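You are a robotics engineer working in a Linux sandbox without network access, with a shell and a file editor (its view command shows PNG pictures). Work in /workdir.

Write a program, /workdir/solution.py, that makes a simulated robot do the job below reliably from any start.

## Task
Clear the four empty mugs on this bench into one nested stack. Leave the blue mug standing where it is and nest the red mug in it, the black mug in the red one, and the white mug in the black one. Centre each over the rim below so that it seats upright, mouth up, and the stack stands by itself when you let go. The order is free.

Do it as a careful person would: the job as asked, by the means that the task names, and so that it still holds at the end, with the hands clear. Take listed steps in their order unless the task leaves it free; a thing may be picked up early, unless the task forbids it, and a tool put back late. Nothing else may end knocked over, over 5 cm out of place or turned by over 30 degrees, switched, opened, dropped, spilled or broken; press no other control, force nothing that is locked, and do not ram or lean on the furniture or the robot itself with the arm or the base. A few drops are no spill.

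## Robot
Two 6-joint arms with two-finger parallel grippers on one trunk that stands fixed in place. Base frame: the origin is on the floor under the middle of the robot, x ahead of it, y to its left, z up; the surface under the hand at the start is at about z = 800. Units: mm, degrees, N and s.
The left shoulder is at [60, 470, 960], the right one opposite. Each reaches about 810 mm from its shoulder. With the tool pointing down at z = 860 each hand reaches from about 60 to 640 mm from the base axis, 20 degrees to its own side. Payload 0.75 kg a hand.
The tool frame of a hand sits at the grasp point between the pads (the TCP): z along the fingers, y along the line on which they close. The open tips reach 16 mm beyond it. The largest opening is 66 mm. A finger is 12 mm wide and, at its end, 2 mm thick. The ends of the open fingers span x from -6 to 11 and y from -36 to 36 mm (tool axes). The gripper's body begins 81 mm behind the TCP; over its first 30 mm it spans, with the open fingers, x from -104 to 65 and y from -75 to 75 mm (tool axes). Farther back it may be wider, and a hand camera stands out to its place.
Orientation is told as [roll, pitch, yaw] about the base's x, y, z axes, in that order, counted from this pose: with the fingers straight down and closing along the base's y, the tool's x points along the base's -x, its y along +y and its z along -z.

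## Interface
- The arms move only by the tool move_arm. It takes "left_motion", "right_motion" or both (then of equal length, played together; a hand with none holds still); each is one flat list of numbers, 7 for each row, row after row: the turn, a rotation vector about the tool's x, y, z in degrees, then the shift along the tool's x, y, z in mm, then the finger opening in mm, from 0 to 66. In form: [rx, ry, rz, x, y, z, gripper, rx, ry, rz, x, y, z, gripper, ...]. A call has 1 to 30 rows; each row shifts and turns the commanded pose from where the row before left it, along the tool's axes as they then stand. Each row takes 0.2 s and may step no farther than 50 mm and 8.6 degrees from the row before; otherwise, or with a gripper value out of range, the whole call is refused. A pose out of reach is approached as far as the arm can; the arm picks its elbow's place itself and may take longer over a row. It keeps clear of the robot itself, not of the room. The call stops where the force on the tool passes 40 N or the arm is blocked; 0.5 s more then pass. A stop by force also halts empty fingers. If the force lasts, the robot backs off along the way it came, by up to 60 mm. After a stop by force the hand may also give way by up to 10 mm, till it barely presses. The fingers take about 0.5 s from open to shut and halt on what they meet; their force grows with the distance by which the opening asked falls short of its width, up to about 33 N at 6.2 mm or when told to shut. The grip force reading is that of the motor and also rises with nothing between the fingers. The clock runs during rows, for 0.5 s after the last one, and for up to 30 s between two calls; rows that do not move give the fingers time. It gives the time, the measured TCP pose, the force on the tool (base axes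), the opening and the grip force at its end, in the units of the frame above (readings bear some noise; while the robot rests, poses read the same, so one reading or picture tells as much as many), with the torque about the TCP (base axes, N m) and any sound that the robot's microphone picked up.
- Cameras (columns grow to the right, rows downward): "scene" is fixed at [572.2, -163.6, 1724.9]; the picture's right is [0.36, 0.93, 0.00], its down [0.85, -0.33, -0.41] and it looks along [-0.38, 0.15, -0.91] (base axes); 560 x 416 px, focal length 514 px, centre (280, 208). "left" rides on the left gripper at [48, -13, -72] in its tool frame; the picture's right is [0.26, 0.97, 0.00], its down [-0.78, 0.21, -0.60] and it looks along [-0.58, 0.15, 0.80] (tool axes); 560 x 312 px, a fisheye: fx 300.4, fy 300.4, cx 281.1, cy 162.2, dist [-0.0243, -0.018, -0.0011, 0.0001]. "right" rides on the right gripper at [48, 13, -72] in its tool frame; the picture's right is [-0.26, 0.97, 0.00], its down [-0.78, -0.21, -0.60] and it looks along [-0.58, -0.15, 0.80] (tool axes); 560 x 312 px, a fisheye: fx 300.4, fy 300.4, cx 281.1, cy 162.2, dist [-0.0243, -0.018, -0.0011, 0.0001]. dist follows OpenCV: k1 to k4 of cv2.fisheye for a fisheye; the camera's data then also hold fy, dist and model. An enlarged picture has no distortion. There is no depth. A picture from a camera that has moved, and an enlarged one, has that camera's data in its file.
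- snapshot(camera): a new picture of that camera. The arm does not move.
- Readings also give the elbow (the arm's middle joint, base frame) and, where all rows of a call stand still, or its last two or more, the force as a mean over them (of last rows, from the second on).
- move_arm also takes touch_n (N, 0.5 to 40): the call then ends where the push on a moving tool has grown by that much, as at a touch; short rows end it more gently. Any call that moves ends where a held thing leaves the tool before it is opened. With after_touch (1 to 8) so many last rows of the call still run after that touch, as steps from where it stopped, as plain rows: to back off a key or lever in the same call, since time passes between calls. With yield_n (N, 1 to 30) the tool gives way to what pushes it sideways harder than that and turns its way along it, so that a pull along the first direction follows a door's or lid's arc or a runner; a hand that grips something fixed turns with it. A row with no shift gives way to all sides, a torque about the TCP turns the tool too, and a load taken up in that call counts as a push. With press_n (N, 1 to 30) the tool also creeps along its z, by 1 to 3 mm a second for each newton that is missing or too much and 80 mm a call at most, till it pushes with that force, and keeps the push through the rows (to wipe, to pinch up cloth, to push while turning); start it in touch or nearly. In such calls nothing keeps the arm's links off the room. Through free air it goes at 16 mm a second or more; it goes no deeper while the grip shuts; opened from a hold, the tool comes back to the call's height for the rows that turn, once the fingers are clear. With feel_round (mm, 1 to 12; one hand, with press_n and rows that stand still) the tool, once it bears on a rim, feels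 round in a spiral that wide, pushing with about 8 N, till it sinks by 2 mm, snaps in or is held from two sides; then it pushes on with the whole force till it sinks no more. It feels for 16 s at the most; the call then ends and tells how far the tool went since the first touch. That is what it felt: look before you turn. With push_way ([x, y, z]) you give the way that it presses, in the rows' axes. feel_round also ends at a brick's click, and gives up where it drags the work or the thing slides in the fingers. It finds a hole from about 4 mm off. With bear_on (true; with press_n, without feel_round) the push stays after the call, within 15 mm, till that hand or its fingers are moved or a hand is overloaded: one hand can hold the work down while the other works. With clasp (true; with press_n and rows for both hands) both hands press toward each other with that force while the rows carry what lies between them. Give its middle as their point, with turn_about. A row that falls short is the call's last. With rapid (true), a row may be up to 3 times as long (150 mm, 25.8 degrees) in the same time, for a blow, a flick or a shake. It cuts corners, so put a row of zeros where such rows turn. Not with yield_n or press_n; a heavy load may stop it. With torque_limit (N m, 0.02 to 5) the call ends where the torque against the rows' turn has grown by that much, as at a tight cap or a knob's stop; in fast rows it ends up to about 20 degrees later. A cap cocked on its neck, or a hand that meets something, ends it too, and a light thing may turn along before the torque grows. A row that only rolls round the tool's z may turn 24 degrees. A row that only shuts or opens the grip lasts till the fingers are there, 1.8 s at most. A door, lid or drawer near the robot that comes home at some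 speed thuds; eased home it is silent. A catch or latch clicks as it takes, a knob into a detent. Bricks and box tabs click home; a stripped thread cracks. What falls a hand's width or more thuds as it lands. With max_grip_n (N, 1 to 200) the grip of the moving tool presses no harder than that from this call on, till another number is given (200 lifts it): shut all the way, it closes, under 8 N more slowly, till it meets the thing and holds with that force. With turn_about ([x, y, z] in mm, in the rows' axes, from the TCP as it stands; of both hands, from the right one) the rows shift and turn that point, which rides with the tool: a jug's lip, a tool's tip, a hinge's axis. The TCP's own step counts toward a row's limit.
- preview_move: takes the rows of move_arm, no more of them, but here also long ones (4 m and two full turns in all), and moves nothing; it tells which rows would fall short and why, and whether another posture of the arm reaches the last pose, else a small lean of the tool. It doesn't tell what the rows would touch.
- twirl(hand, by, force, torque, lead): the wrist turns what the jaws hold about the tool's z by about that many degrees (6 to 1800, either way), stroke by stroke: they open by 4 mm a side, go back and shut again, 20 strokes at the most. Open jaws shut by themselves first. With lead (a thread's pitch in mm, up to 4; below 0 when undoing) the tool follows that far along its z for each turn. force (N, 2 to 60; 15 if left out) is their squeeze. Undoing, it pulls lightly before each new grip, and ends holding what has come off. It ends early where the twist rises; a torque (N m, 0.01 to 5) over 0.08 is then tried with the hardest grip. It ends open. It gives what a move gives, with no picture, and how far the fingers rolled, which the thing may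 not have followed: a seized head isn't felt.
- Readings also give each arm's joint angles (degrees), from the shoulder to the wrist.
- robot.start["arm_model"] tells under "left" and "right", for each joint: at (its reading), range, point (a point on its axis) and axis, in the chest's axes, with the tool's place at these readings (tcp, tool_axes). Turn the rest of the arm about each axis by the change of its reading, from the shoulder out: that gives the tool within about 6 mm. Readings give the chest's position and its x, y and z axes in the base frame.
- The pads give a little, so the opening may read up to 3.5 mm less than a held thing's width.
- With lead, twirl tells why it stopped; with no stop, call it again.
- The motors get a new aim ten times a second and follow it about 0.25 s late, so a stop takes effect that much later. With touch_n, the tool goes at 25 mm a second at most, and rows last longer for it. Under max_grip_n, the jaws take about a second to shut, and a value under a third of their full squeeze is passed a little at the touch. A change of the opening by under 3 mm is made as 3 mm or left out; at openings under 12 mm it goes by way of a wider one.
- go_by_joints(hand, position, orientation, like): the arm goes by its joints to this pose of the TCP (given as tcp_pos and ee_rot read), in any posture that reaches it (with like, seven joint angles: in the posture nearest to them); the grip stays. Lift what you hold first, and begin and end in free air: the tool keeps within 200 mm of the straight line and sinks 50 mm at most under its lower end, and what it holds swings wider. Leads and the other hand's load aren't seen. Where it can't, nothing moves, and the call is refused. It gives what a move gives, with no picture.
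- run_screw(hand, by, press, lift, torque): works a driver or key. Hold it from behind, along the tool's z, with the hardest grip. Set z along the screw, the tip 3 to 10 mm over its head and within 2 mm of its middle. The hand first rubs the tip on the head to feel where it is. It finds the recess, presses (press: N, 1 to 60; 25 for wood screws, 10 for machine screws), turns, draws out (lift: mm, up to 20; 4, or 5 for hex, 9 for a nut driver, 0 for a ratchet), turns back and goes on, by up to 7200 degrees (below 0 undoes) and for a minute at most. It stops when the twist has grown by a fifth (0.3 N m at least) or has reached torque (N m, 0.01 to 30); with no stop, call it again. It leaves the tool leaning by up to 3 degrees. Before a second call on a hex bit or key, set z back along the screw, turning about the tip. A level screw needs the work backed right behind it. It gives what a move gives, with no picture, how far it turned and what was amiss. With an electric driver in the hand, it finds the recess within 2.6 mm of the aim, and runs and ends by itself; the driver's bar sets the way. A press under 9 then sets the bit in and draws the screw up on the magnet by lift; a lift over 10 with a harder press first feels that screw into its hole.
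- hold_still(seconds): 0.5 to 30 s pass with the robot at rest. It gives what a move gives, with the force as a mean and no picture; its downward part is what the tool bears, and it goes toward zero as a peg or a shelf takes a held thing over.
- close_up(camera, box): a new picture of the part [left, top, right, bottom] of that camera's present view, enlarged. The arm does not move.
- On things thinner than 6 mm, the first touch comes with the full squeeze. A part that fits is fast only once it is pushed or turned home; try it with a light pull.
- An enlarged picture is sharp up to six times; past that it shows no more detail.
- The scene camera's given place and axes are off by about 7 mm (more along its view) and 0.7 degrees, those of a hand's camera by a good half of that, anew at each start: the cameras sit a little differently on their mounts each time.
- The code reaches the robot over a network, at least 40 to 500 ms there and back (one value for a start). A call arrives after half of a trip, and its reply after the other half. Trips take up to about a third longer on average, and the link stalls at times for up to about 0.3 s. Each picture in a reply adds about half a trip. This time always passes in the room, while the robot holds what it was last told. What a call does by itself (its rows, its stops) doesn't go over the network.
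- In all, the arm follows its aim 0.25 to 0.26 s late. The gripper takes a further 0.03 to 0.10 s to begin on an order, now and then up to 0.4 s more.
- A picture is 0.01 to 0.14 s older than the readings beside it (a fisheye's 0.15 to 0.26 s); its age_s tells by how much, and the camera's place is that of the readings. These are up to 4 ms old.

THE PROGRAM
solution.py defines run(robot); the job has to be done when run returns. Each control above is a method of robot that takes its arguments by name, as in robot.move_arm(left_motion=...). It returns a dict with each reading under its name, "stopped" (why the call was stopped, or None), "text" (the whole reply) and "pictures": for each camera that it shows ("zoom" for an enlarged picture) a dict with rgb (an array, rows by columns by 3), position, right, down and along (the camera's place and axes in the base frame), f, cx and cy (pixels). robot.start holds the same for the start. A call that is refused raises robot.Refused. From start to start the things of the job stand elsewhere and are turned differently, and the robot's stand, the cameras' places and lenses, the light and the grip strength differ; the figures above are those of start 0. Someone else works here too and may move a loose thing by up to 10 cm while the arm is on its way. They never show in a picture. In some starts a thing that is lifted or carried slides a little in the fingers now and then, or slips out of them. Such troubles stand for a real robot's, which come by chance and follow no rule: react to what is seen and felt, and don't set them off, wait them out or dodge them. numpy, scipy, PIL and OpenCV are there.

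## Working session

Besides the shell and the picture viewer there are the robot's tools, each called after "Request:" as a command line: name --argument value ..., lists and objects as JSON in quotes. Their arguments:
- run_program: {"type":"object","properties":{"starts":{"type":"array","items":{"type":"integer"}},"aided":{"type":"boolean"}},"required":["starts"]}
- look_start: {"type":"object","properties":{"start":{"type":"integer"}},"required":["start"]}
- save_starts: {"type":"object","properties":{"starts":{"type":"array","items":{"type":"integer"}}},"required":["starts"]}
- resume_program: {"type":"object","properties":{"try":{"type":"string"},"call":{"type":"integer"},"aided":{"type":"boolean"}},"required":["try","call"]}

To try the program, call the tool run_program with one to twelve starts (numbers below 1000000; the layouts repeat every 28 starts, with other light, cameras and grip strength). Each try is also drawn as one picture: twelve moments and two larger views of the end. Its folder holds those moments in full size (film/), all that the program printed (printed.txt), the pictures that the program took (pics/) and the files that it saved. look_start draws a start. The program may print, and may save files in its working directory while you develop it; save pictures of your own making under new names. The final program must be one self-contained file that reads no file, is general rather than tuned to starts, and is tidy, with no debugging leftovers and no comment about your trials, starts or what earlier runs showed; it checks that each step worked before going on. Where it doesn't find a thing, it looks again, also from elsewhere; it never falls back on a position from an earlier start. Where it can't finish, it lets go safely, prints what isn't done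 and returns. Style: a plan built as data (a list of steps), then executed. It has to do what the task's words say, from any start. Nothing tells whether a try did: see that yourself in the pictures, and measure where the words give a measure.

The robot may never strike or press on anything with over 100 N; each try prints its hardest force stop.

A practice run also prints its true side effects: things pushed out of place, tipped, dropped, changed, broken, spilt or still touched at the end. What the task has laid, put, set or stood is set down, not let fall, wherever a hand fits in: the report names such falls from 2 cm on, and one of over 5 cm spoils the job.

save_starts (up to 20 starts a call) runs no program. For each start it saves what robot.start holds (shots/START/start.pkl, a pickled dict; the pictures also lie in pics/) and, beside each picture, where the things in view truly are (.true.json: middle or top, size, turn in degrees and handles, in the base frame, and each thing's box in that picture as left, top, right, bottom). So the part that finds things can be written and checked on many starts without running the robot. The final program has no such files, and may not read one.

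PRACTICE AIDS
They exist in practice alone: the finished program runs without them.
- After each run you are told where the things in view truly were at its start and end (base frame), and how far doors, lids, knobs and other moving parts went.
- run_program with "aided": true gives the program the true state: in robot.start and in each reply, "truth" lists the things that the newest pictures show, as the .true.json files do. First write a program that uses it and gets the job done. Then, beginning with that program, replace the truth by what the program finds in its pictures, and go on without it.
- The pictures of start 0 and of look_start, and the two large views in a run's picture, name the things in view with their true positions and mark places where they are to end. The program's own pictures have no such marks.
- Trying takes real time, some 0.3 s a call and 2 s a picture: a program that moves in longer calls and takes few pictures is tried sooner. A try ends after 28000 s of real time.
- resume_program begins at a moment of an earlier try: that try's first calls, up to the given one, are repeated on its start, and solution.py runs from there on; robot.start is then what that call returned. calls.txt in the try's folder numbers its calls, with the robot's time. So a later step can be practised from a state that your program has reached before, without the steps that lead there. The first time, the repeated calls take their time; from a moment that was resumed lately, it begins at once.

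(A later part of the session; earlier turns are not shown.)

```bash
cd /workdir; cat parts/00_head.py parts/10_vision.py
```

```text
"""Nest the red, the black and the white mug on the blue one.

One hand pinches a mug's rim and carries it over the stack.  The camera of the other hand
measures both rims and steers the mug until it is centred, upright and seated.
Lengths are in mm, angles in degrees, places in the base frame.
"""
import itertools
import math
from dataclasses import dataclass, replace

import cv2
import numpy as np
from scipy.ndimage import gaussian_filter1d, map_coordinates, maximum_filter
from scipy.spatial.transform import Rotation

ORDER = ("blue", "red", "black", "white")       # the finished stack, from the bench up

BENCH = 800.0
MUG_HEIGHT = 95.0
MUG_RADIUS = 40.0
LIP = 2.25                                      # half the wall: radius of the rounded lip
WALL_RADIUS = MUG_RADIUS - LIP
FOOT_RADIUS = 34.5
GLAZE_RADIUS = 38.3                             # where the cream lining meets the colour
# The outer wall and the handle's middle line: distance from the mug's axis, depth below the rim.
FLANK = np.linspace([39.6, 9.0], [38.3, 78.0], 24)
HANDLE_ARCH = np.array([[47, 13], [50, 12.5], [53, 13], [56, 14], [59, 15.5], [62, 18],
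                        [65, 21], [68, 25], [70, 30]], float)
HANDLE_LOOP = np.array([[40, 15], *HANDLE_ARCH, [73, 40], [72, 51], [66, 63], [56, 71], [40, 75]])
# How a mug can come to rest: its tilt, the height of its middle, its handle's turn from underneath.
RESTS = ((0.0, 47.5, 0.0), (43.0, 60.0, 0.0), (90.0, 39.0, 65.0), (90.0, 39.0, -65.0))
FALLEN = 20.0                                   # a mug tilted by more than this is not standing
SEAT_DEPTH = 4.5                                # of a nested foot below the rim that holds it
PITCH = MUG_HEIGHT - SEAT_DEPTH
LEVELS = BENCH + MUG_HEIGHT + PITCH * np.arange(len(ORDER))     # of the rims in the stack

UP = np.array([0.0, 0.0, 1.0])


class Setback(Exception):
    """A step did not work out; the job goes on from a fresh look at the bench."""


# ---------------------------------------------------------------- geometry

def unit(v):
    return v / np.linalg.norm(v, axis=-1, keepdims=True)


def level(azimuth):
    """Horizontal unit vector(s) at an azimuth."""
    a = np.radians(azimuth)
    return np.stack([np.cos(a), np.sin(a), np.zeros_like(a)], axis=-1)


def azimuth_of(v):
    return math.degrees(math.atan2(v[1], v[0]))


def wrap(angle):
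    return (angle + 180.0) % 360.0 - 180.0


def spin(axis, angle):
    """Rotation matrix (or matrices) about the x, y or z axis, numbered 0, 1, 2."""
    a = np.radians(angle)
    i, j = (axis + 1) % 3, (axis + 2) % 3
    m = np.zeros(np.shape(a) + (3, 3))
    m[..., axis, axis] = 1.0
    m[..., i, i] = m[..., j, j] = np.cos(a)
    m[..., j, i] = np.sin(a)
    m[..., i, j] = -np.sin(a)
    return m


def angle_between(a, b):
    return math.degrees(math.atan2(np.linalg.norm(np.cross(a, b)), a @ b))


def turn_onto(a, b):
    """The smallest rotation (or rotations) that takes direction a to direction b."""
    normal = np.cross(a, b)
    sine = np.linalg.norm(normal, axis=-1, keepdims=True)
    turn = normal / (sine + 1e-12) * np.arctan2(sine, np.sum(a * b, axis=-1, keepdims=True))
    return Rotation.from_rotvec(turn.reshape(-1, 3)).as_matrix().reshape(*turn.shape, 3)


def spokes(axis, count):
    """Unit vectors evenly spread round an axis."""
    first = unit(np.cross(axis, np.eye(3)[np.argmin(np.abs(axis))]))
    a = np.linspace(0.0, 2 * math.pi, count, endpoint=False)[:, None]
    return np.cos(a) * first + np.sin(a) * np.cross(axis, first)


# ---------------------------------------------------------------- seeing

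class View:
    """A picture together with the camera that took it."""

    def __init__(self, picture):
        self.data = picture
        self.rgb = np.asarray(picture["rgb"], np.float32)
        self.pale = self.rgb.min(axis=2)        # high on cream and white, low on every colour
        self.eye = np.array(picture["position"], float)
        axes = [picture[name] for name in ("right", "down", "along")]
        self.axes = Rotation.from_matrix(axes).as_matrix()

    def project(self, points):
        d = self.data
        local = (np.asarray(points) - self.eye) @ self.axes.T
        if d.get("dist") is None:
            flat = local[..., :2] / np.maximum(local[..., 2:], 1e-6)
        else:
            off = np.maximum(np.linalg.norm(local[..., :2], axis=-1, keepdims=True), 1e-9)
            t = np.arctan2(off, local[..., 2:])
            t = t * (1 + sum(k * t ** (2 * i + 2) for i, k in enumerate(d["dist"])))
            flat = local[..., :2] * t / off
        return flat * [d["f"], d.get("fy", d["f"])] + [d["cx"] - 0.5, d["cy"] - 0.5]

    def scale(self, point):
        """Pixels per mm at a point."""
        return self.data["f"] / np.linalg.norm(point - self.eye)

    def shows(self, pixels):
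        height, width = self.pale.shape
        return np.all((pixels > 1) & (pixels < [width - 2, height - 2]), axis=-1)

    @staticmethod
    def sample(image, pixels):
        if image.ndim == 3:
            return np.stack([View.sample(image[..., c], pixels) for c in range(3)], axis=-1)
        return map_coordinates(image, [pixels[..., 1], pixels[..., 0]], order=1, mode="nearest")


@dataclass
class Rim:
    """The mouth of a mug: its middle, its axis, and the share of its outline that was seen."""
    centre: np.ndarray
    axis: np.ndarray
    seen: float = 0.0

    @property
    def foot(self):
        return self.centre - MUG_HEIGHT * self.axis


@dataclass
class Mug:
    """A mug's rim, and the azimuth that its handle has when the mug is stood upright."""
    rim: Rim
    handle: float

    @classmethod
    def resting(cls, place, azimuth, rest):
        """A mug with its middle over a place, tipped toward an azimuth in one of the RESTS."""
        tilt, height, roll = rest
        axis = spin(2, azimuth) @ spin(1, tilt) @ UP
        middle = np.array([*place[:2], BENCH + height])
        return cls(Rim(middle + MUG_HEIGHT / 2 * axis, axis), azimuth + roll)

    @property
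    def middle(self):
        return (self.rim.centre + self.rim.foot) / 2

    @property
    def tilt(self):
        return angle_between(self.rim.axis, UP)

    @property
    def storey(self):
        """0 on the bench, 1 in a mug on the bench, and so on."""
        return int(np.argmin(np.abs(LEVELS - self.rim.centre[2])))

    def on_handle(self, points):
        """Points in the handle's plane, given as distance from the axis and depth."""
        out = turn_onto(UP, self.rim.axis) @ level(self.handle)
        return self.rim.centre + np.asarray(points) @ [out, -self.rim.axis]

    def handle_balls(self):
        return np.array([[*point, 20.0] for point in self.on_handle([(57, 28), (57, 55)])])


def sharp_edges(view, centre, axis, radial, white):
    """Points on a mug's edges, the way in which the picture pales at each, and which are sharp.

    A coloured mug shows the border of its lining.  A white one has no such border, so the
    outlines of the rounded lip serve, the outer one behind and the inner one in front, and
    after these points come those on the outline of its body.
    """
    ring = centre + (WALL_RADIUS * radial - LIP * axis if white else GLAZE_RADIUS * radial)
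    sight = unit(view.eye - ring)
    rise, facing = sight @ axis, np.sum(sight * radial, axis=1)
    outward = unit(rise[:, None] * radial - facing[:, None] * axis)
    if not white:
        return ring, -outward, np.full(len(ring), True)
    across = np.cross(axis, view.eye - centre)
    cosine = min(MUG_RADIUS / np.linalg.norm(across), 1.0)
    flanks = np.array([cosine * unit(np.cross(across, axis))
                       + sign * math.sqrt(1 - cosine ** 2) * unit(across) for sign in (1, -1)])
    body = centre + FLANK[:, :1] * flanks[:, None] - FLANK[:, 1:] * axis
    return (np.vstack([ring + LIP * outward, ring - LIP * outward, *body]),
            np.vstack([-outward, outward, -flanks.repeat(len(FLANK), axis=0)]),
            np.hstack([facing < 0.4 * rise, facing > -0.3 * rise, np.full(2 * len(FLANK), True)]))


def inward_normals(pixels):
    """Normals of a closed outline in the picture, pointing to its inside."""
    along = np.roll(pixels, -1, axis=0) - np.roll(pixels, 1, axis=0)
    normals = unit(np.stack([-along[:, 1], along[:, 0]], axis=1))
    return normals * np.sign(np.sum(normals * (pixels.mean(axis=0) - pixels)))


def fit_rim(view, guess, white, reach=3.0, tilt_doubt=10.0):
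    """Pull a rim onto the edges in the picture that lie within `reach` of its outline."""
    scale = view.scale(guess.centre)
    blur = max(0.8, 0.2 * scale)
    doubt = np.array([40.0] * 3 + [math.radians(tilt_doubt)] * 2)
    swing = spokes(guess.axis, 4)[:2]
    start_radial = spokes(guess.axis, 144)
    state = np.zeros(5)

    def placed(s):
        turn = Rotation.from_rotvec(s[3:] @ swing)
        return guess.centre + s[:3], turn.apply(guess.axis), turn.apply(start_radial)

    def outline(s):
        return view.project(sharp_edges(view, *placed(s), white)[0])

    for width in np.maximum(np.geomspace(reach, 0.45, 6) * scale, 1.0):
        points, paling, sharp = sharp_edges(view, *placed(state), white)
        pixels = view.project(points)
        normals = unit(view.project(points + 0.1 * paling) - pixels)
        steps = np.arange(-2 * width - 3, 2 * width + 3.01, 0.5)
        across = pixels[:, None] + steps[None, :, None] * normals[:, None]
        sideways = 0.4 * scale * normals[:, None, ::-1] * [1, -1]
        profile = sum(view.sample(view.pale, across + k * sideways) for k in (-1, 0, 1)) / 3
        slope = 2 * gaussian_filter1d(profile, 2 * blur, axis=1, order=1)
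        before, here, after = slope[:, :-2], slope[:, 1:-1], slope[:, 2:]
        peaks = np.where((here >= before) & (here > after), np.maximum(here, 0), 0)
        best = np.argmax(peaks * np.exp(-0.5 * (steps[1:-1] / width) ** 2), axis=1)
        at = np.arange(len(best)), best
        bend = np.minimum(before[at] - 2 * here[at] + after[at], -1e-6)
        offset = steps[1:-1][best] + 0.25 * (before[at] - after[at]) / bend
        strength = np.clip((peaks[at] * blur - 2.0) / 6.0, 0, 4) * (sharp & view.shows(pixels))

        deltas = np.diag([0.1] * 3 + [0.002] * 2)
        jacobian = np.stack([np.sum((outline(state + d) - pixels) * normals, axis=1) / d.sum()
                             for d in deltas], axis=1)
        jacobian[np.abs(jacobian * deltas.diagonal()).max(axis=1) > 0.3 * scale] = 0
        change = np.zeros(5)
        for limit in np.geomspace(2.0, 0.8, 6) * width:
            miss = offset - jacobian @ change
            weight = strength * np.maximum(1 - (miss / limit) ** 2, 0) ** 2
            weighted = jacobian.T * weight / (0.3 * scale) ** 2
            change = np.linalg.solve(weighted @ jacobian + np.diag(doubt ** -2),
                                     weighted @ offset - state / doubt ** 2)
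        state = state + change
    on_line = (np.abs(offset - jacobian @ change) < max(0.3 * scale, 0.6)) & (strength > 0.3)
    rings = on_line[:len(start_radial) * (1 + white)].reshape(-1, len(start_radial))
    return Rim(*placed(state)[:2], float(rings.any(axis=0).mean()))


def rim_guesses(view, guess, spread, tilt, count=4):
    """The likeliest places of a pale ring within `spread` and `tilt` of a guess."""
    cell = 1.5
    shrink = 1 / max(cell * view.scale(guess.centre), 1.0)
    small = cv2.resize(np.sqrt(view.pale), None, fx=shrink, fy=shrink,
                       interpolation=cv2.INTER_AREA)
    small = cv2.GaussianBlur(small, (0, 0), 0.8)
    slope = np.stack(np.gradient(small)[::-1], axis=-1)
    slope /= np.linalg.norm(slope, axis=-1, keepdims=True) + 0.5
    sight = guess.centre - view.eye
    sides = spokes(unit(sight), 4)[:2]
    to_pixels = (view.project(guess.centre + sides) - view.project(guess.centre)) * shrink
    span = int(spread * np.abs(to_pixels).max()) + 1
    pad = span + 1
    slope = np.pad(slope, ((2 * pad, 2 * pad), (2 * pad, 2 * pad), (0, 0)))
    swing = spokes(guess.axis, 4)[:2]
    tilts = np.radians(np.linspace(-tilt, tilt, 2 * math.ceil(tilt / 5) + 1))
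    stretch = min(spread / np.linalg.norm(sight), 0.2)
    depths = np.linspace(-stretch, stretch, 2 * math.ceil(stretch / 0.05) + 1)

    shapes, scores = [], []
    for depth, a, b in itertools.product(depths, tilts, tilts):
        centre = guess.centre + depth * sight
        axis = unit(guess.axis + a * swing[0] + b * swing[1])
        pixels = view.project(centre + (GLAZE_RADIUS + 0.5) * spokes(axis, 40))
        normals = inward_normals(pixels)
        cells = np.round((pixels + 0.5) * shrink - 0.5).astype(int)
        cells = np.clip(cells, -pad, np.array(small.shape[::-1]) + pad - 1) + 2 * pad
        score = sum(slope[y - span:y + span + 1, x - span:x + span + 1] @ n
                    for (x, y), n in zip(cells, normals))
        shapes.append((centre, axis))
        scores.append(score)
    scores = np.array(scores)
    best = scores.max(axis=0)
    rows, columns = np.nonzero(best == maximum_filter(best, 5))
    guesses = []
    for k in np.argsort(-best[rows, columns])[:count]:
        centre, axis = shapes[np.argmax(scores[:, rows[k], columns[k]])]
        shift = np.linalg.solve(to_pixels.T, [columns[k] - span, rows[k] - span]) @ sides
        guesses.append(Rim(centre + shift, axis))
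    return guesses
```

```bash
cd /workdir; cat parts/15_mugs.py parts/17_fallen.py parts/20_arm.py
```

```text
def colour_of(view, rim):
    """The colour of the glaze round a rim, judged against the pale lining beside it."""
    rim = fit_rim(view, rim, white=False, tilt_doubt=1.0)
    radial = spokes(rim.axis, 72)
    facing = radial @ unit(view.eye - rim.centre)

    def ring(offset, where):
        pixels = view.project(rim.centre + (GLAZE_RADIUS + offset) * radial[where])
        return np.median(view.sample(view.rgb, pixels), axis=0) + 1.0

    flanks = np.abs(facing) < 0.3
    lining = ring(-1.4, flanks)
    red, green, blue = ring(1.0, facing > -0.1) / lining
    if red > 1.7 * green:
        return "red"
    if blue > 1.4 * red:
        return "blue"
    if facing.max() > 0.6:
        wall = rim.centre + GLAZE_RADIUS * radial[facing > 0.6 * facing.max()] - 30 * rim.axis
        shade = np.median(view.sample(view.pale, view.project(wall))) / lining.min()
        return "white" if shade > 0.1 else "black"
    hollow = ring(-6.5, flanks).min()
    broad_lip = ring(-3.3, flanks).min() - hollow > 0.4 * (lining.min() - hollow)
    return "white" if broad_lip else "black"


def find_rim(view, guess, colour, spread, tilt=10.0, least=0.5):
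    """The best seen rim near a guess, or None."""
    if view is None:
        return None
    starts = [guess, *rim_guesses(view, guess, spread, tilt)]
    rims = [fit_rim(view, start, colour == "white") for start in starts]
    rims = [rim for rim in rims if rim.seen >= least
            and np.linalg.norm(rim.centre - guess.centre) < 1.5 * spread + 10]
    return max(rims, key=lambda rim: rim.seen, default=None)


def handle_azimuth(view, rim):
    """The direction in which both edges of the handle's arch show, seen from above."""
    turns = np.arange(0.0, 360.0, 2.0)
    tipped = turn_onto(UP, rim.axis)
    out, aside = (level(turns + by)[:, None] @ tipped.T for by in (0, 90))
    arch = rim.centre + HANDLE_ARCH[:, :1] * out - HANDLE_ARCH[:, 1:] * rim.axis
    along = unit(np.gradient(arch, axis=1))
    across = unit(np.cross(along, view.eye - arch))
    sideways = np.sum(across * aside, axis=-1, keepdims=True)
    half_width = np.sqrt(4.5 ** 2 + (7.0 ** 2 - 4.5 ** 2) * sideways ** 2)
    shade = np.log(cv2.GaussianBlur(view.rgb, (0, 0), 0.8) + 15)

    def edge(sign):
        offsets = np.arange(-2.4, 2.5, 0.6)[:, None, None, None]
        strip = view.sample(shade, view.project(arch + sign * (half_width + offsets) * across))
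        step = np.linalg.norm(strip[2:] - strip[:-2], axis=-1).max(axis=0)
        return (step / (step + 0.25)).mean(axis=1)

    return float(turns[np.argmax(gaussian_filter1d(edge(1) * edge(-1), 1.0, mode="wrap"))])


def bench_grid(height, cell):
    """Points in rows and columns over the part of the bench where a mug may be."""
    xs, ys = np.meshgrid(np.arange(170, 700, cell), np.arange(-560, 560, cell), indexing="ij")
    return np.dstack([xs, ys, np.full_like(xs, height)])


def ring_places(view, heights):
    """Middles of level pale rings at these heights over the bench, the clearest first."""
    cell = 2.0
    around = np.stack(np.meshgrid(*[np.arange(-23, 24) * cell] * 2, indexing="ij"), axis=-1)
    radius = np.linalg.norm(around, axis=-1, keepdims=True) + 1e-6
    kernel = -around / radius * np.exp(-0.5 * ((radius - GLAZE_RADIUS - 1) / 1.2) ** 2)
    kernel /= np.linalg.norm(kernel, axis=-1).sum()
    found = []
    for height in heights:
        grid = bench_grid(height, cell)
        pixels = view.project(grid)
        plan = cv2.GaussianBlur(np.sqrt(view.sample(view.pale, pixels)), (0, 0), 0.6)
        slope = np.stack(np.gradient(plan), axis=-1) * view.shows(pixels)[..., None]
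        slope /= np.linalg.norm(slope, axis=-1, keepdims=True) + 0.4
        score = sum(cv2.filter2D(slope[..., k], -1, kernel[..., k]) for k in (0, 1))
        for i, j in zip(*np.nonzero((score == maximum_filter(score, 15)) & (score > 0.17))):
            found.append((score[i, j], grid[i, j]))
    places = []
    for _, place in sorted(found, key=lambda f: -f[0]):
        if all(np.linalg.norm(view.project(place) - view.project(p)) > 35 * view.scale(p)
               for p in places):
            places.append(place)
    return places[:8]


def edge_field(image, faint):
    """Edges as vectors of twice their angle, so that either side may be the paler one."""
    down, right = np.gradient(np.atleast_3d(cv2.GaussianBlur(image, (0, 0), 0.8)), axis=(0, 1))
    field = np.dstack([(right ** 2 - down ** 2).sum(axis=2), (2 * right * down).sum(axis=2)])
    return field / (np.linalg.norm(field, axis=2, keepdims=True) + faint)


def drawing(view, mug, shrink):
    """The edge field of a mug's outline and near end in a shrunken picture, and its corner."""
    rim, radial = mug.rim, spokes(mug.rim.axis, 24)
    mouth, sole = rim.centre + GLAZE_RADIUS * radial, rim.foot + FOOT_RADIUS * radial
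    body = np.vstack([rim.centre - LIP * rim.axis + MUG_RADIUS * radial, mouth, sole,
                      rim.foot + 5 * rim.axis + FLANK[-1, 0] * radial])
    end = mouth if rim.axis @ (view.eye - mug.middle) > 0 else sole
    parts = [(view.project(part) + 0.5) * shrink for part in (body, end, mug.on_handle(HANDLE_LOOP))]
    corner = np.vstack(parts).min(axis=0).astype(int) - 6
    size = np.vstack(parts).max(axis=0).astype(int) + 7 - corner
    body, end, handle = (np.int32(4 * (part - corner)) for part in parts)
    mask = np.zeros(4 * size[::-1], np.float32)
    cv2.fillConvexPoly(mask, cv2.convexHull(body), 1.0)
    cv2.polylines(mask, [handle], False, 1.0, round(36 * shrink * view.scale(mug.middle)))
    cv2.fillConvexPoly(mask, cv2.convexHull(end), 2.0)
    field = edge_field(cv2.resize(mask, size, interpolation=cv2.INTER_AREA), 0.1)
    return field / np.linalg.norm(field, axis=2).sum(), corner


def match_rest(view, place, spread, azimuths):
    """The resting mug near a place that fits the picture best; `seen` tells how well."""
    place = np.array([*place[:2], BENCH + MUG_RADIUS])
    shrink = min(0.6 / view.scale(place), 1.0)
    field = edge_field(cv2.resize(np.sqrt(view.rgb), None, fx=shrink, fy=shrink,
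                                  interpolation=cv2.INTER_AREA), 0.04)
    to_pixels = (view.project(place + np.eye(3)[:2]) - view.project(place)) * shrink
    span, pad = int(spread * np.abs(to_pixels).max()) + 1, 200
    field = np.pad(field, ((pad, pad), (pad, pad), (0, 0)))
    best = None
    for azimuth, rest in itertools.product(azimuths, RESTS):
        outline, corner = drawing(view, Mug.resting(place, azimuth, rest), shrink)
        (left, top), (height, width) = corner + pad - span, outline.shape[:2]
        window = field[top:top + height + 2 * span, left:left + width + 2 * span]
        _, fit, _, at = cv2.minMaxLoc(cv2.matchTemplate(window, outline, cv2.TM_CCORR))
        if best is None or fit > best.rim.seen:
            best = Mug.resting(place[:2] + np.linalg.solve(to_pixels.T, np.subtract(at, span)),
                              azimuth, rest)
            best.rim.seen = fit
    return best


def changed_places(view, earlier):
    """Places on the bench where something of a mug's size has come or gone between two pictures."""
    now, then = (np.sqrt(cv2.GaussianBlur(v.rgb, (0, 0), 1.0)) for v in (view, earlier))
    grid = bench_grid(BENCH + MUG_RADIUS, 5.0)
    pixels = view.project(grid)
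    changed = (view.sample(np.abs(now - then).max(axis=2), pixels) > 1.0) & view.shows(pixels)
    share = cv2.GaussianBlur(np.float32(changed), (0, 0), 5.0)
    return grid[(share == maximum_filter(share, 13)) & (share > 0.3)]


def body_colour(view, mug):
    """The colour of a fallen mug, judged against the bench round it."""
    near_side = unit(np.cross(mug.rim.axis, np.cross(view.eye - mug.middle, mug.rim.axis)))
    body = mug.middle + MUG_RADIUS * near_side + 15 * spokes(near_side, 24)
    glaze, bench = (np.median(view.sample(view.rgb, view.project(points)), axis=0) + 1.0
                    for points in (body, mug.middle + 80 * spokes(UP, 48)))
    red, green, blue = glaze / bench
    if red > 1.7 * green:
        return "red"
    if blue > 1.6 * red:
        return "blue"
    return "white" if green > 1.1 else "black"


# ---------------------------------------------------------------- arms

OPEN = 66.0
TOOL_DOWN = np.diag([-1.0, 1.0, -1.0])
# Waist, shoulder, elbow, forearm roll, wrist pitch, wrist roll.  Plans keep within these limits,
# which leave room for corrections before an end stop, the stretched elbow or the straight wrist.
JOINT_LOW = np.array([-120.0, -75.0, 40.0, -120.0, 16.0, -160.0])
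JOINT_HIGH = np.array([120.0, 60.0, 155.0, 120.0, 114.0, 160.0])
STRETCHED = 60.0                                # below this elbow angle, friction may read as 40 N
# A moving joint trails its command by its sag plus, against the motion, its friction.
JOINT_SAG = np.array([0.0, -0.4, 0.0, 0.0, -0.1, 0.0])
JOINT_FRICTION = np.array([0.17, 0.95, 0.5, 0.3, 0.35, 0.3])
JOINT_NEAR = np.array([0.03, 0.04, 0.05, 0.15, 0.12, 0.2])
# The gripper as balls in the tool's frame; a finger's y counts from the face of its pad.
FINGER_BALLS = [(1, 2, 9, 7), (2, 6, -12, 11), (3, 14, -38, 18), (0, 22, -66, 24)]
HAND_BALLS = [(0, -50, -105, 30), (0, 0, -105, 30), (0, 50, -105, 30), (-75, 0, -102, 34),
              (0, 0, -145, 38), (0, 0, -195, 40)]


@dataclass
class Pose:
    """Place and axes of a tool; both may hold a whole batch."""
    place: np.ndarray
    axes: np.ndarray

    def shifted(self, by):
        return Pose(self.place + by, self.axes)

    def carry(self, points):
        """Points given in the tool's frame, in the base frame."""
        return self.place[..., None, :] + points @ np.swapaxes(self.axes, -1, -2)

    def __getitem__(self, index):
        return Pose(self.place[index], self.axes[index])


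def between(a, b, step, turn):
    """Even steps from pose a up to pose b, none longer than `step` or `turn`."""
    swing = Rotation.from_matrix(a.axes.T @ b.axes).as_rotvec()
    count = math.ceil(max(np.linalg.norm(b.place - a.place) / step,
                          np.degrees(np.linalg.norm(swing)) / turn, 1.0))
    return [Pose(a.place + share * (b.place - a.place),
                 a.axes @ Rotation.from_rotvec(share * swing).as_matrix())
            for share in np.linspace(0, 1, count + 1)[1:]]


class Arm:
    """Kinematics of one arm, and moves that make up for the friction in its joints."""

    def __init__(self, robot, side):
        self.robot, self.side = robot, side
        start = robot.start
        model = start["arm_model"][side]
        shoulder, elbow, wrist = (np.array(model["point"][i]) for i in (1, 3, 5))
        self.shoulder = shoulder + start["chest position"]
        self.upper, self.fore, self.hand = (
            np.linalg.norm(b - a) for a, b in itertools.pairwise(
                (shoulder, elbow, wrist, np.array(model["tcp"]))))
        self.bend = angle_between(UP, elbow - shoulder) * np.sign(
            np.cross(UP, elbow - shoulder) @ model["axis"][1]) - model["at"][1]
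        self.range = np.delete(model["range"], 2, axis=0).T + [[1.0], [-1.0]]
        self.read(start)
        self.command = self.pose
        self.opening = OPEN
        self.routes = 0                         # planned so far: each search takes a new seed
        self.load = ()                          # balls round what it holds, in the tool's frame
        self.sag, self.friction, self.way = JOINT_SAG, JOINT_FRICTION, np.zeros(6)
        camera = View(start["pictures"][side])
        self.camera = Pose(self.pose.axes.T @ (camera.eye - self.pose.place),
                           self.pose.axes.T @ camera.axes.T)

    @property
    def load_axis(self):
        return unit(self.load[0, :3] - self.load[1, :3])

    def read(self, reply):
        turn = Rotation.from_euler("xyz", reply[f"{self.side}_ee_rot"], degrees=True)
        self.pose = Pose(np.array(reply[f"{self.side}_tcp_pos"], float),
                         turn.as_matrix() @ TOOL_DOWN)
        self.joints = self.solve(self.pose)
        self.width = reply[f"{self.side}_width"]

    def links(self, joints):
        """Elbow, wrist and tool pose for joint angles."""
        waist, lift, fold, roll, pitch, twist = np.moveaxis(joints, -1, 0)
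        base = spin(2, waist)
        fore = base @ spin(1, lift + fold)
        axes = fore @ spin(2, roll) @ spin(1, pitch) @ spin(2, twist)
        elbow = self.shoulder + self.upper * (base @ spin(1, lift + self.bend))[..., 2]
        wrist = elbow + self.fore * fore[..., 2]
        return elbow, wrist, Pose(wrist + self.hand * axes[..., 2], axes)

    def tool(self, joints):
        return self.links(joints)[2]

    def balls(self, joints, opening, load=()):
        """Balls (x, y, z, radius) that cover the fingers, the hand, a load and the forearm."""
        elbow, wrist, tool = self.links(joints)
        fingers = [(x, sign * (opening / 2 + y), z, r)
                   for x, y, z, r in FINGER_BALLS for sign in (1, -1)]
        hand = np.array([*fingers, *HAND_BALLS, (*self.camera.place, 20.0), *load])
        forearm = np.stack([wrist + t * (elbow - wrist) for t in (0.2, 0.45, 0.7, 1.0)], axis=-2)
        centres = np.concatenate([tool.carry(hand[:, :3]), forearm], axis=-2)
        radii = np.concatenate([hand[:, 3], [38.0, 38.0, 38.0, 50.0]])
        return np.concatenate([centres, np.broadcast_to(radii[:, None], centres[..., :1].shape)],
                              axis=-1)

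    def solve(self, pose):
        """Joint angles for a tool pose; out of reach, those of the arm nearly stretched."""
        x, y, z = np.moveaxis(pose.place - self.hand * pose.axes[..., 2] - self.shoulder, -1, 0)
        cosine = (x * x + y * y + z * z - self.upper ** 2 - self.fore ** 2) / (
            2 * self.upper * self.fore)
        knee = np.arccos(np.clip(cosine, -1, 0.975))
        waist = np.degrees(np.arctan2(y, x))
        lift = np.degrees(np.arctan2(np.hypot(x, y), z) - np.arctan2(
            self.fore * np.sin(knee), self.upper + self.fore * np.cos(knee))) - self.bend
        fold = np.degrees(knee) + self.bend
        m = np.swapaxes(spin(2, waist) @ spin(1, lift + fold), -1, -2) @ pose.axes
        wrist = np.degrees([np.arctan2(m[..., 1, 2], m[..., 0, 2]),
                            np.arccos(np.clip(m[..., 2, 2], -1, 1)),
                            np.arctan2(m[..., 2, 1], -m[..., 2, 0])])
        return np.stack([waist, lift, fold, *wrist], axis=-1)

    def follow(self, poses):
        """Send the command through the poses, one row each unless a step is too long for that.

        Returns False if a stretched arm was stopped by what may be its own friction.
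        """
        stops = [self.command]
        for pose in poses:
            stops += between(stops[-1], pose, 45.0, 8.0)
        rows = [[*Rotation.from_matrix(a.axes.T @ b.axes).as_rotvec(degrees=True),
                 *(a.axes.T @ (b.place - a.place)), self.opening]
                for a, b in itertools.pairwise(stops)]
        for first in range(0, len(rows), 30):
            motion = [float(v) for row in rows[first:first + 30] for v in row]
            reply = self.robot.move_arm(**{f"{self.side}_motion": motion})
            self.read(reply)
            if reply["stopped"]:
                self.command = self.pose
                if "force" in reply["stopped"] and self.joints[2] < STRETCHED:
                    return False
                raise Setback(f"the {self.side} arm was stopped ({reply['stopped']})")
            if "out of reach" in reply["text"]:
                self.command = self.pose
                self.robot.go_by_joints(hand=self.side, position=reply[f"{self.side}_tcp_pos"],
                                        orientation=reply[f"{self.side}_ee_rot"],
                                        like=reply[f"{self.side}_joint angles"])
                raise Setback(f"the {self.side} arm fell short")
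            self.command = stops[min(first + 30, len(rows))]
        return True

    def trace(self, path):
        """Take the joints along a path, leading each by its sag and friction, and learn those."""
        before = anchor = self.joints
        lead = self.solve(self.command) - before
        way, commands = np.zeros(6), []
        for joints in path:
            due = np.abs(joints - anchor) > JOINT_NEAR
            way = np.where(due, np.sign(joints - anchor), way)
            anchor = np.where(due, joints, anchor)
            lead = np.where(way != 0, self.sag + way * self.friction, lead)
            commands.append(np.clip(np.where(way != 0, joints, anchor) + lead, *self.range))
        if not self.follow([self.tool(q) for q in commands + commands[-1:]]):
            return
        stuck = (np.abs(self.joints - before) < JOINT_NEAR / 2) & (
            way * (path[-1] - self.joints) > JOINT_NEAR)
        trail = commands[-1] - self.joints + 0.1 * way * stuck
        if np.abs(self.joints - before).max() < 20:
            turned = way * self.way < 0
            self.friction = np.clip(self.friction + turned * way * (trail - lead) / 2,
                                    0.4 * JOINT_FRICTION, 1.8 * JOINT_FRICTION)
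        self.sag = np.where(way != 0, np.clip(trail - way * self.friction, -2.0, 2.0), self.sag)
        self.way = np.where(way != 0, way, self.way)

    def travel(self, waypoints, pace=30.0):
        """Move smoothly through joint waypoints, at most `pace` mm a row."""
        if not len(self.load):
            self.sag = JOINT_SAG
        corners = np.array([self.joints, *waypoints])
        path = np.concatenate([corners[:1]] + [np.linspace(a, b, 41)[1:]
                                               for a, b in itertools.pairwise(corners)])
        tools = self.tool(path)
        turns = Rotation.from_matrix(tools.axes)
        effort = np.max([np.linalg.norm(np.diff(tools.place, axis=0), axis=1) / pace,
                         np.degrees((turns[:-1].inv() * turns[1:]).magnitude()) / (0.2 * pace),
                         np.abs(np.diff(path, axis=0)).max(axis=1) / (0.3 * pace)], axis=0)
        done = np.concatenate([[0.0], np.cumsum(effort + 1e-9)])
        count = math.ceil(done[-1]) + 3
        speed = np.minimum(np.minimum(np.arange(1, count + 1), np.arange(count, 0, -1)), 4)
        marks = np.cumsum(speed) / speed.sum() * done[-1]
        self.trace(np.stack([np.interp(marks, done, column) for column in path.T], axis=1))

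    def glide(self, target, pace=8.0):
        """Move the tool along a straight line."""
        self.trace([self.solve(pose) for pose in between(self.pose, target, pace, 2.0)])

    def settle(self, target, near, blocked=np.inf):
        """Glide to a pose until the readings agree with it; returns the distance left.

        If a glide ends farther off than `blocked`, the hand does not push on.
        """
        for _ in range(4):
            self.glide(target)
            turn = Rotation.from_matrix(self.pose.axes.T @ target.axes).magnitude()
            left = np.linalg.norm(target.place - self.pose.place)
            if left > blocked or (left < near and math.degrees(turn) < 0.7 * near):
                break
        return left

    def grip(self, opening):
        self.opening = opening
        self.follow([self.command] * 4)

    def look(self):
        return View(self.robot.snapshot(camera=self.side)["pictures"][self.side])

    def aimed(self, target, azimuth, dip, distance, roll):
        """Tool pose that puts the target in the middle of this hand's picture."""
        camera = spin(2, azimuth) @ spin(1, 90.0 + dip) @ spin(2, 90.0 + roll)
        axes = camera @ self.camera.axes.T
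        place = target - np.asarray(distance)[..., None] * camera[..., 2] - axes @ self.camera.place
        return Pose(place, axes)


def close_up(robot, camera, view, points, margin):
    """An enlarged picture of the points, with a margin in mm round them; None if out of view."""
    points = np.atleast_2d(points)
    pixels, border = view.project(points), margin * view.scale(points.mean(axis=0))
    if not view.shows(pixels).all():
        return None
    low = np.maximum(pixels.min(axis=0) - border, 0)
    high = np.minimum(pixels.max(axis=0) + border, view.pale.shape[::-1])
    reply = robot.close_up(camera=camera, box=[float(v) for v in (*low, *high)])
    return View(reply["pictures"]["zoom"])
```

```bash
cd /workdir; cat parts/30_plan.py parts/35_bench.py
```

```text
# ---------------------------------------------------------------- planning

GRIP_DEPTH = 12.0                               # of the pads' middle below the rim
GRIP_OPENING = 42.0
LEANS = (15.0, 25.0, 35.0, 45.0)                # the hand leans back to reach far and high
RIGHTING_LEANS = (-55.0, -45.0, -30.0, 30.0, 45.0, 55.0)        # for a fallen mug
HEADINGS = np.arange(-180.0, 180.0, 10.0)
LIFT = 60.0                                     # takes the fingers off a rim
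POISE = 38.0                                    # leaves their tips just short of it
CARRY = 32.0                                    # a mug travels this low over the bench
CLUTTER = (560.0, 970.0)                        # equipment may stand beyond this x, up to this z
HOVER = 45.0                                    # gap over the stack before the camera steers
ASIDE = 55.0                                    # a mug waits this far aside while the stack is measured


@dataclass
class Grasp:
    """A pinch on the rim: by which arm, leaning how far, on which side of the mug."""
    arm: Arm
    lean: float
    side: int

    def pose(self, rim, heading):
        axes = spin(2, heading) @ spin(1, -self.lean) @ TOOL_DOWN
        radius = WALL_RADIUS - (self.lean / 30) ** 2        # leaning fingers span a chord
        offset = self.side * radius * axes[..., 1] - GRIP_DEPTH * UP + 2.0 * level(heading)
        tipped = turn_onto(UP, rim.axis)
        return Pose(rim.centre + offset @ tipped.T, tipped @ axes)

    def look_pose(self, rim, heading):
        """A pose short of the rim from which the hand's camera sees all of it."""
        back = LIFT * UP - np.interp(self.lean, (-55, 15, 55), (-62, 26, 56)) * level(heading)
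        return self.pose(rim, heading).shifted(back @ turn_onto(UP, rim.axis).T)

    def wait_pose(self, rim, heading):
        back = unit((self.arm.shoulder - rim.centre) * [1, 1, 0])
        return self.pose(rim, heading).shifted(HOVER * UP + ASIDE * back)

    def held_centre(self, tool):
        """Where the middle of the rim is if it sits in the fingers as meant."""
        meant = self.pose(Rim(np.zeros(3), UP), 0.0)
        return tool.place - tool.axes @ meant.axes.T @ meant.place

    def load(self, handle):
        """Balls round the held mug in the tool's frame; `handle` counts from the heading.

        The first two lie on its axis, the upper one first.
        """
        mug = Mug(Rim(np.zeros(3), UP), handle)
        foot = [[*(28 * u - 83 * UP), 12.0] for u in spokes(UP, 6)]
        balls = np.vstack([[0, 0, -20, 42], [0, 0, -55, 40], foot, mug.handle_balls()])
        meant = self.pose(mug.rim, 0.0)
        balls[:, :3] = (balls[:, :3] - meant.place) @ meant.axes
        return balls


@dataclass
class Transfer:
    """How a mug gets from its place to a goal, and the posture of the arm that watches."""
    cost: float
    grasp: Grasp
    pick_heading: float
    goal: Rim
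    goal_heading: float
    watch_posture: np.ndarray | None

    def moved(self, mug):
        return Mug(Rim(self.goal.centre, UP), mug.handle + self.goal_heading - self.pick_heading)


def gap_between(balls, others):
    """The least gap from each set of balls to another set."""
    apart = np.linalg.norm(balls[..., :, None, :3] - others[:, :3], axis=-1)
    return (apart - balls[..., 3:] - others[:, 3]).min(axis=(-1, -2))


def over_bench(balls):
    return (balls[..., 2] - balls[..., 3] - BENCH).min(axis=-1)


def room(balls, mugs):
    """The least gap from each set of balls to the mugs."""
    gap = np.full(balls.shape[:-2], np.inf)
    for mug in mugs:
        local = (balls[..., :3] - mug.middle) @ turn_onto(UP, mug.rim.axis)
        out = np.linalg.norm(local[..., :2], axis=-1) - MUG_RADIUS
        over = np.abs(local[..., 2]) - MUG_HEIGHT / 2
        body = np.hypot(np.maximum(out, 0), np.maximum(over, 0)) + np.minimum(
            np.maximum(out, over), 0)
        gap = np.min([gap, (body - balls[..., 3]).min(axis=-1),
                      gap_between(balls, mug.handle_balls())], axis=0)
    return gap


def trespass(balls):
    """How deep each set of balls reaches in among the equipment at the back of the bench."""
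    depth = np.minimum(balls[..., 0] - CLUTTER[0], CLUTTER[1] - balls[..., 2]) + balls[..., 3]
    return np.maximum(depth.max(axis=-1), 0)


def strain(joints):
    """Cost of a posture: it grows toward the joints' limits and is infinite beyond them."""
    spare = np.minimum(joints - JOINT_LOW, JOINT_HIGH - joints)
    cost = 3 * np.exp(-np.maximum(spare, 0) / [10, 8, 12, 20, 8, 15]).sum(axis=-1)
    return np.where(spare.min(axis=-1) > 0, cost, np.inf)


def crowding(gap, least):
    """Cost of a gap: it grows as the gap shrinks and is infinite below the least."""
    return np.where(gap > least, 3 * np.exp(-np.maximum(gap - least, 0) / 15), np.inf)


def reach_costs(grasp, poses, mugs):
    """For each heading, the cost of the worst of these tool poses."""
    joints = np.array([grasp.arm.solve(pose) for pose in poses])
    balls = grasp.arm.balls(joints, GRIP_OPENING)
    gap = np.minimum(room(balls, mugs), over_bench(balls) + 10)
    return (strain(joints) + crowding(gap, 18.0) + trespass(balls) / 20).max(axis=0)


def pick_costs(grasp, mug, others):
    pose = grasp.pose(mug.rim, HEADINGS)
    poses = [pose, pose.shifted(LIFT * UP), pose.shifted(POISE * mug.rim.axis),
             grasp.look_pose(mug.rim, HEADINGS)]
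    off_handle = np.abs(wrap(HEADINGS + 90 * grasp.side - mug.handle))
    return reach_costs(grasp, poses, others) + crowding(off_handle, 50.0) / 2


def place_costs(grasp, goal, others):
    pose = grasp.pose(goal, HEADINGS)
    crept = replace(grasp, lean=0.8 * grasp.lean)       # a held mug turns toward the fingers
    return reach_costs(grasp, [pose, pose.shifted(LIFT * UP), crept.pose(goal, HEADINGS)], others)


def hidden_share(eyes, points, balls, size):
    """For each eye, the share of the points hidden by the balls, scaled by `size`."""
    rays = points - eyes[:, None]
    length = np.linalg.norm(rays, axis=-1, keepdims=True)
    to_ball = balls[..., :3] - eyes[:, None]
    along = np.clip((rays / length) @ np.swapaxes(to_ball, -1, -2), 0, length)
    miss = np.sum(to_ball ** 2, axis=-1)[:, None] - 2 * along * (
        (rays / length) @ np.swapaxes(to_ball, -1, -2)) + along ** 2
    return np.any(miss < (size * balls[..., None, :, 3]) ** 2, axis=-1).mean(axis=1)


def plan_watch(watcher, grasp, heading, goal, mugs):
    """Cost and joints of the best posture from which to watch a rim come down to its goal."""
    centre = goal.centre
    azimuth, dip, distance, roll = (v.ravel() for v in np.meshgrid(
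        np.arange(-165.0, 180.0, 15.0), (38.0, 45.0, 52.0), (240.0, 280.0, 320.0),
        np.arange(-150.0, 151.0, 30.0)))
    joints = watcher.solve(watcher.aimed(centre, azimuth, dip, distance, roll))
    cost = strain(joints) / 2 + np.abs(dip - 45) / 15 + (distance - 240) / 80 + np.abs(roll) / 200
    joints, cost = joints[np.isfinite(cost)], cost[np.isfinite(cost)]
    if not len(cost):
        return np.inf, None
    balls = watcher.balls(joints, OPEN)
    eyes = watcher.tool(joints).carry(watcher.camera.place[None])[:, 0]
    seat = grasp.pose(goal, heading)
    seated, raised, waiting = (
        grasp.arm.balls(grasp.arm.solve(pose), GRIP_OPENING)
        for pose in (seat, seat.shifted(LIFT * UP), grasp.wait_pose(goal, heading)))
    cost += crowding(gap_between(balls, np.vstack([seated, raised, waiting])), 45.0)
    cost += crowding(room(balls, mugs), 40.0) + trespass(balls) / 20
    rim = centre + GLAZE_RADIUS * spokes(UP, 36)
    rims = np.vstack([rim - PITCH * UP, rim, rim + HOVER * UP])
    cost += 20 * hidden_share(eyes, rim, seated, 0.85)
    cost += 20 * hidden_share(eyes, rim - PITCH * UP, waiting, 0.85)
    cost += 25 * hidden_share(eyes, rims, balls[:, :2 * len(FINGER_BALLS)], 1.3)
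    return cost.min(), joints[np.argmin(cost)]


def plan_lookout(arm, target, mugs):
    """Joints that point a hand's camera at a target from well above the mugs, or None."""
    azimuth, dip, roll = (v.ravel() for v in np.meshgrid(
        np.arange(-90.0, 91.0, 15.0), (45.0, 55.0, 65.0), np.arange(-150.0, 181.0, 30.0)))
    joints = arm.solve(arm.aimed(target, azimuth, dip, 380.0, roll))
    balls = arm.balls(joints, OPEN)
    cost = strain(joints) + crowding(room(balls, mugs), 50.0) + crowding(over_bench(balls), 190.0)
    return joints[np.argmin(cost)] if np.isfinite(cost.min()) else None


def plan_transfer(arms, mug, others, goal, failed, watched):
    """The best way to take a mug to a goal, or None; grasps that have failed count as worse."""
    options = []
    leans = RIGHTING_LEANS if mug.tilt > FALLEN else LEANS
    for (arm, other), lean, side in itertools.product((arms, arms[::-1]), leans, (1, -1)):
        grasp = Grasp(arm, lean, side)
        pick, place = pick_costs(grasp, mug, others), place_costs(grasp, goal, others)
        cost = pick.min() + abs(lean) / 15 + 2 * failed.count(grasp)
        options += [(cost + place[k], grasp, other, HEADINGS[np.argmin(pick)], HEADINGS[k])
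                    for k in np.argsort(place)[:5]]
    best = None
    for cost, grasp, other, pick_heading, goal_heading in sorted(options, key=lambda o: o[0]):
        limit = best.cost if best else np.inf
        if cost >= limit:
            break
        extra, posture = plan_watch(other, grasp, goal_heading, goal, others) if watched else (0, None)
        if cost + extra < limit:
            best = Transfer(cost + extra, grasp, pick_heading, goal, goal_heading, posture)
    return best


def free_spots(arms, spots, mugs):
    """Rims of a mug on free places between known spots, those that both arms reach best first."""
    places = np.concatenate([np.linspace(a, b, 9)[:, :2] for a in spots for b in spots])
    places = np.unique(np.round(places / 20) * 20, axis=0)
    free = np.min([np.linalg.norm(places - mug.middle[:2], axis=1) for mug in mugs], axis=0)
    far = np.max([np.linalg.norm(places - arm.shoulder[:2], axis=1) for arm in arms], axis=0)
    chosen = []
    for k in np.argsort(far - np.minimum(free, 160)):
        if free[k] > 125 and all(np.linalg.norm(places[k] - place) > 35 for place in chosen):
            chosen.append(places[k])
    return [Rim(np.array([*place, LEVELS[0]]), UP) for place in chosen[:16]]


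def rate_routes(arm, corners, mugs, other_arm):
    """Costs of routes through joint waypoints; infinite for one that may touch something."""
    path = np.concatenate([np.linspace(corners[:, k], corners[:, k + 1], 8, axis=1)
                           for k in range(corners.shape[1] - 1)], axis=1)
    balls = arm.balls(path, arm.opening, arm.load)
    other_balls = other_arm.balls(other_arm.joints, other_arm.opening, other_arm.load)
    gap = np.min([room(balls, mugs), over_bench(balls) + 30,
                  gap_between(balls, other_balls) - 15], axis=0)
    tools = arm.tool(path)
    # Near its ends a route may be as tight as they are.
    from_ends = np.linalg.norm(tools.place[:, :, None] - tools.place[:, None, [0, -1]], axis=-1)
    end_gaps = gap[:, None, [0, -1]]
    wanted = np.minimum((end_gaps + 0.25 * from_ends).min(axis=-1), 55.0)
    least = np.minimum((end_gaps + 0.05 * from_ends).min(axis=-1) - 8, 22.0)
    outside = np.maximum(JOINT_LOW - corners, corners - JOINT_HIGH)[:, 1:-1].max(axis=(1, 2))
    cost = (np.abs(np.diff(path, axis=1)).max(axis=2).sum(axis=1) + 20 * np.maximum(outside, 0)
            + 8 * np.maximum(wanted - gap, 0).max(axis=1) + 4 * trespass(balls).max(axis=1))
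    if len(arm.load):                           # keep it upright, and low in case it slips
        steps = np.linalg.norm(np.diff(tools.place, axis=1), axis=-1)
        axis = tools.axes[:, 1:] @ arm.load_axis
        cost += np.sum(steps * (np.degrees(np.arccos(np.clip(axis[..., 2], -1, 1))) / 40
                                + (tools.place[:, 1:, 2] - LEVELS[0]) / 150), axis=1)
    return cost + 1e4 * np.maximum(least - gap, 0).max(axis=1), np.all(gap >= least, axis=1)


def plan_route(arm, goal, mugs, other_arm):
    """Joint waypoints to a posture, clear of the mugs and the other arm: a random search."""
    rng = np.random.default_rng(arm.routes)
    arm.routes += 1
    count, vias = 160, 3
    start, end = arm.pose.place, arm.tool(goal).place
    share = np.sort(rng.uniform(0, 1, (count, vias, 1)), axis=1)
    place = start + share * (end - start)
    if len(arm.load):
        place[:count // 2, :2, 2], place[:count // 2, 2, 2] = min(start[2], end[2]), end[2]
    place += rng.uniform([-130, -130, 0], [90, 130, 230], (count, 1, 3)) * rng.uniform(
        0, 1, (count, 1, 3)) ** [1, 1, 2]
    share[0, :, 0] = np.linspace(0, 1, vias + 2)[1:-1]
    place[0] = arm.tool(arm.joints + share[0] * (goal - arm.joints)).place
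    for scatter in (50.0, 30.0, 15.0, 0.0):
        axes = arm.tool(arm.joints + share * (goal - arm.joints)).axes
        if len(arm.load):
            axes = turn_onto(axes @ arm.load_axis, UP) @ axes
        ends = [np.broadcast_to(joints, (count, 1, 6)) for joints in (arm.joints, goal)]
        corners = np.concatenate([ends[0], arm.solve(Pose(place, axes)), ends[1]], axis=1)
        cost, clear = rate_routes(arm, corners, mugs, other_arm)
        best = np.argmin(cost)
        if clear[best] and cost[best] < np.abs(goal - arm.joints).max() + 25:
            break
        vary = rng.normal(0, scatter, (count, vias, 4)) * (rng.uniform(0, 1, (count, vias, 4)) < 0.5)
        vary[0] = 0
        place, share = place[best] + vary[..., :3], np.clip(share[best] + vary[..., 3:] / 300, 0, 1)
    if not clear[best]:
        raise Setback(f"there is no clear way for the {arm.side} arm")
    return list(corners[best, 1:])


# ---------------------------------------------------------------- the bench

LOOKOUTS = ((330.0, 0.0), (470.0, 0.0), (450.0, 250.0), (300.0, 330.0))     # x, y to the arm's side
MOST_SLANT = 8.0                                # between a hand's true and its read orientation
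MOST_TILT = 6.0                                 # of a mug that counts as seated upright


class Bench:
    """What is known of the mugs, and the ways to look for them and to move among them."""

    def __init__(self, robot):
        self.robot = robot
        self.arms = [Arm(robot, side) for side in ("left", "right")]
        self.mugs = {}                          # by colour, without the one that is held
        self.spots = []                         # places on the bench where a mug has stood
        self.all_standing = None                # the last scene picture in which none had fallen

    def other(self, arm):
        return self.arms[arm is self.arms[0]]

    def go(self, arm, joints, pace=45.0):
        """Take an arm to a posture along a clear route."""
        for _ in range(3):
            arm.travel(plan_route(arm, joints, list(self.mugs.values()), self.other(arm)), pace)
            if np.linalg.norm(arm.tool(joints).place - arm.pose.place) < 30:
                return
        raise Setback(f"the {arm.side} arm does not get to its place")

    def park(self, *arms):
        for arm in arms:
            place = np.array([250.0, 1.1 * arm.shoulder[1], 1120.0])
            if np.linalg.norm(arm.pose.place - place) > 40:
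                arm.opening = OPEN
                self.go(arm, arm.solve(Pose(place, spin(1, -20.0) @ TOOL_DOWN)))

    def nested(self):
        """How many mugs, from the blue one up, stand in the stack as they should."""
        for storey, colour in enumerate(ORDER):
            mug = self.mugs.get(colour)
            if mug is None or mug.storey != storey or mug.tilt > MOST_TILT:
                return storey
        return len(ORDER)

    def standing_in(self, camera, view):
        """The standing mugs whose rims a picture shows, by colour."""
        found = {}
        heights = LEVELS if camera == "scene" else (LEVELS[:, None] + [-20, 0, 20]).ravel()
        for place in ring_places(view, heights):
            rim = fit_rim(view, Rim(place, UP), white=False, tilt_doubt=3.0)
            zoom = rim.seen > 0.5 and close_up(self.robot, camera, view, rim.centre - 20 * UP, 95.0)
            if not zoom:
                continue
            colour = colour_of(zoom, rim)
            rim = fit_rim(zoom, rim, colour == "white")
            DBG("ring", self, camera, colour, rim)
            slant = np.eye(3) if camera == "scene" else turn_onto(rim.axis, UP)
            ray = slant @ (rim.centre - zoom.eye)
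            height = LEVELS[np.argmin(np.abs(LEVELS - zoom.eye[2] - ray[2]))]
            if (rim.seen > 0.7 and angle_between(rim.axis, UP) < FALLEN
                    and abs(zoom.eye[2] + ray[2] - height) < 35):
                centre = zoom.eye + ray * (height - zoom.eye[2]) / ray[2]
                found.setdefault(colour, Mug(Rim(centre, UP), handle_azimuth(zoom, rim)))
        return found

    def fallen_in(self, view, standing):
        """The fallen mugs in a scene picture, by colour; one may have been taken for standing."""
        found = {}
        for place in changed_places(view, self.all_standing):
            zoom = close_up(self.robot, "scene", view, place, 140.0)
            mug = match_rest(zoom, place, 60.0, np.arange(0.0, 360.0, 6.0))
            mug = match_rest(zoom, mug.middle, 10.0, azimuth_of(mug.rim.axis) + np.arange(-5, 6))
            DBG("rest", self, mug.middle, mug.tilt, azimuth_of(mug.rim.axis), mug.rim.seen)
            if mug.rim.seen < 0.55 or mug.tilt < FALLEN:
                continue
            same = [colour for colour, other in standing.items() if np.linalg.norm(
                view.project(other.middle) - view.project(mug.middle)) < 50 * view.scale(place)]
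            if any(standing[colour].storey or colour == ORDER[0] for colour in same):
                continue
            colours = same or [colour for colour in ORDER if colour not in standing]
            if len(colours) > 1:
                colours = [colour for colour in colours if colour == body_colour(zoom, mug)]
            for colour in colours:
                if colour not in found or mug.rim.seen > found[colour].rim.seen:
                    found[colour] = mug
        return found

    def with_stack(self, found):
        """The mugs found on the bench, and the stack if its top is where the known one allows."""
        mugs = {colour: mug for colour, mug in found.items() if not mug.storey}
        for colour, top in found.items():
            under = ORDER[:top.storey]
            known = [self.mugs.get(name) for name in under]
            if not under or any(name in found or mug is None or mug.storey != storey
                                for storey, (name, mug) in enumerate(zip(under, known))):
                continue
            shift = (top.rim.centre - known[-1].rim.centre) * [1, 1, 0]
            if np.linalg.norm(shift) > 130:
                continue
            shift *= np.linalg.norm(shift) > MUG_RADIUS     # the whole stack has been moved
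            for name, mug in zip(under, known):
                mugs[name] = Mug(Rim(mug.rim.centre + shift, mug.rim.axis), mug.handle)
            if colour in self.mugs and self.mugs[colour].storey == top.storey:
                top.rim.axis = self.mugs[colour].rim.axis
            mugs[colour] = top
        return mugs

    def hand_views(self):
        """Pictures of the bench from the hands' cameras, from one lookout after another."""
        for arm in self.arms:
            for x, y in LOOKOUTS:
                target = np.array([x, math.copysign(y, arm.shoulder[1]), LEVELS[0]])
                posture = plan_lookout(arm, target, list(self.mugs.values()))
                if posture is not None:
                    self.go(arm, posture)
                    yield arm.side, arm.look()
            self.park(arm)

    def survey(self):
        """Find all mugs with the scene camera, else with the hands' cameras as well."""
        self.park(*self.arms)
        scene = View(self.robot.snapshot(camera="scene")["pictures"]["scene"])
        found = self.standing_in("scene", scene)
        if self.all_standing is not None:
            found |= self.fallen_in(scene, self.with_stack(found))
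        views = self.hand_views()
        while len(mugs := self.with_stack(found)) < len(ORDER) and (view := next(views, None)):
            self.mugs |= mugs
            found = self.standing_in(*view) | found
        DBG("survey", self, found)
        self.mugs |= mugs
        self.park(*self.arms)
        missing = [colour for colour in ORDER if colour not in mugs]
        for colour in set(missing) - set(ORDER[:1]):
            self.mugs.pop(colour, None)
        if missing:
            raise Setback(f"the {' and the '.join(missing)} mug cannot be found")
        self.spots += [mug.rim.centre for mug in mugs.values() if mug.tilt < FALLEN]
        if all(mug.tilt < FALLEN for mug in mugs.values()):
            self.all_standing = scene
```

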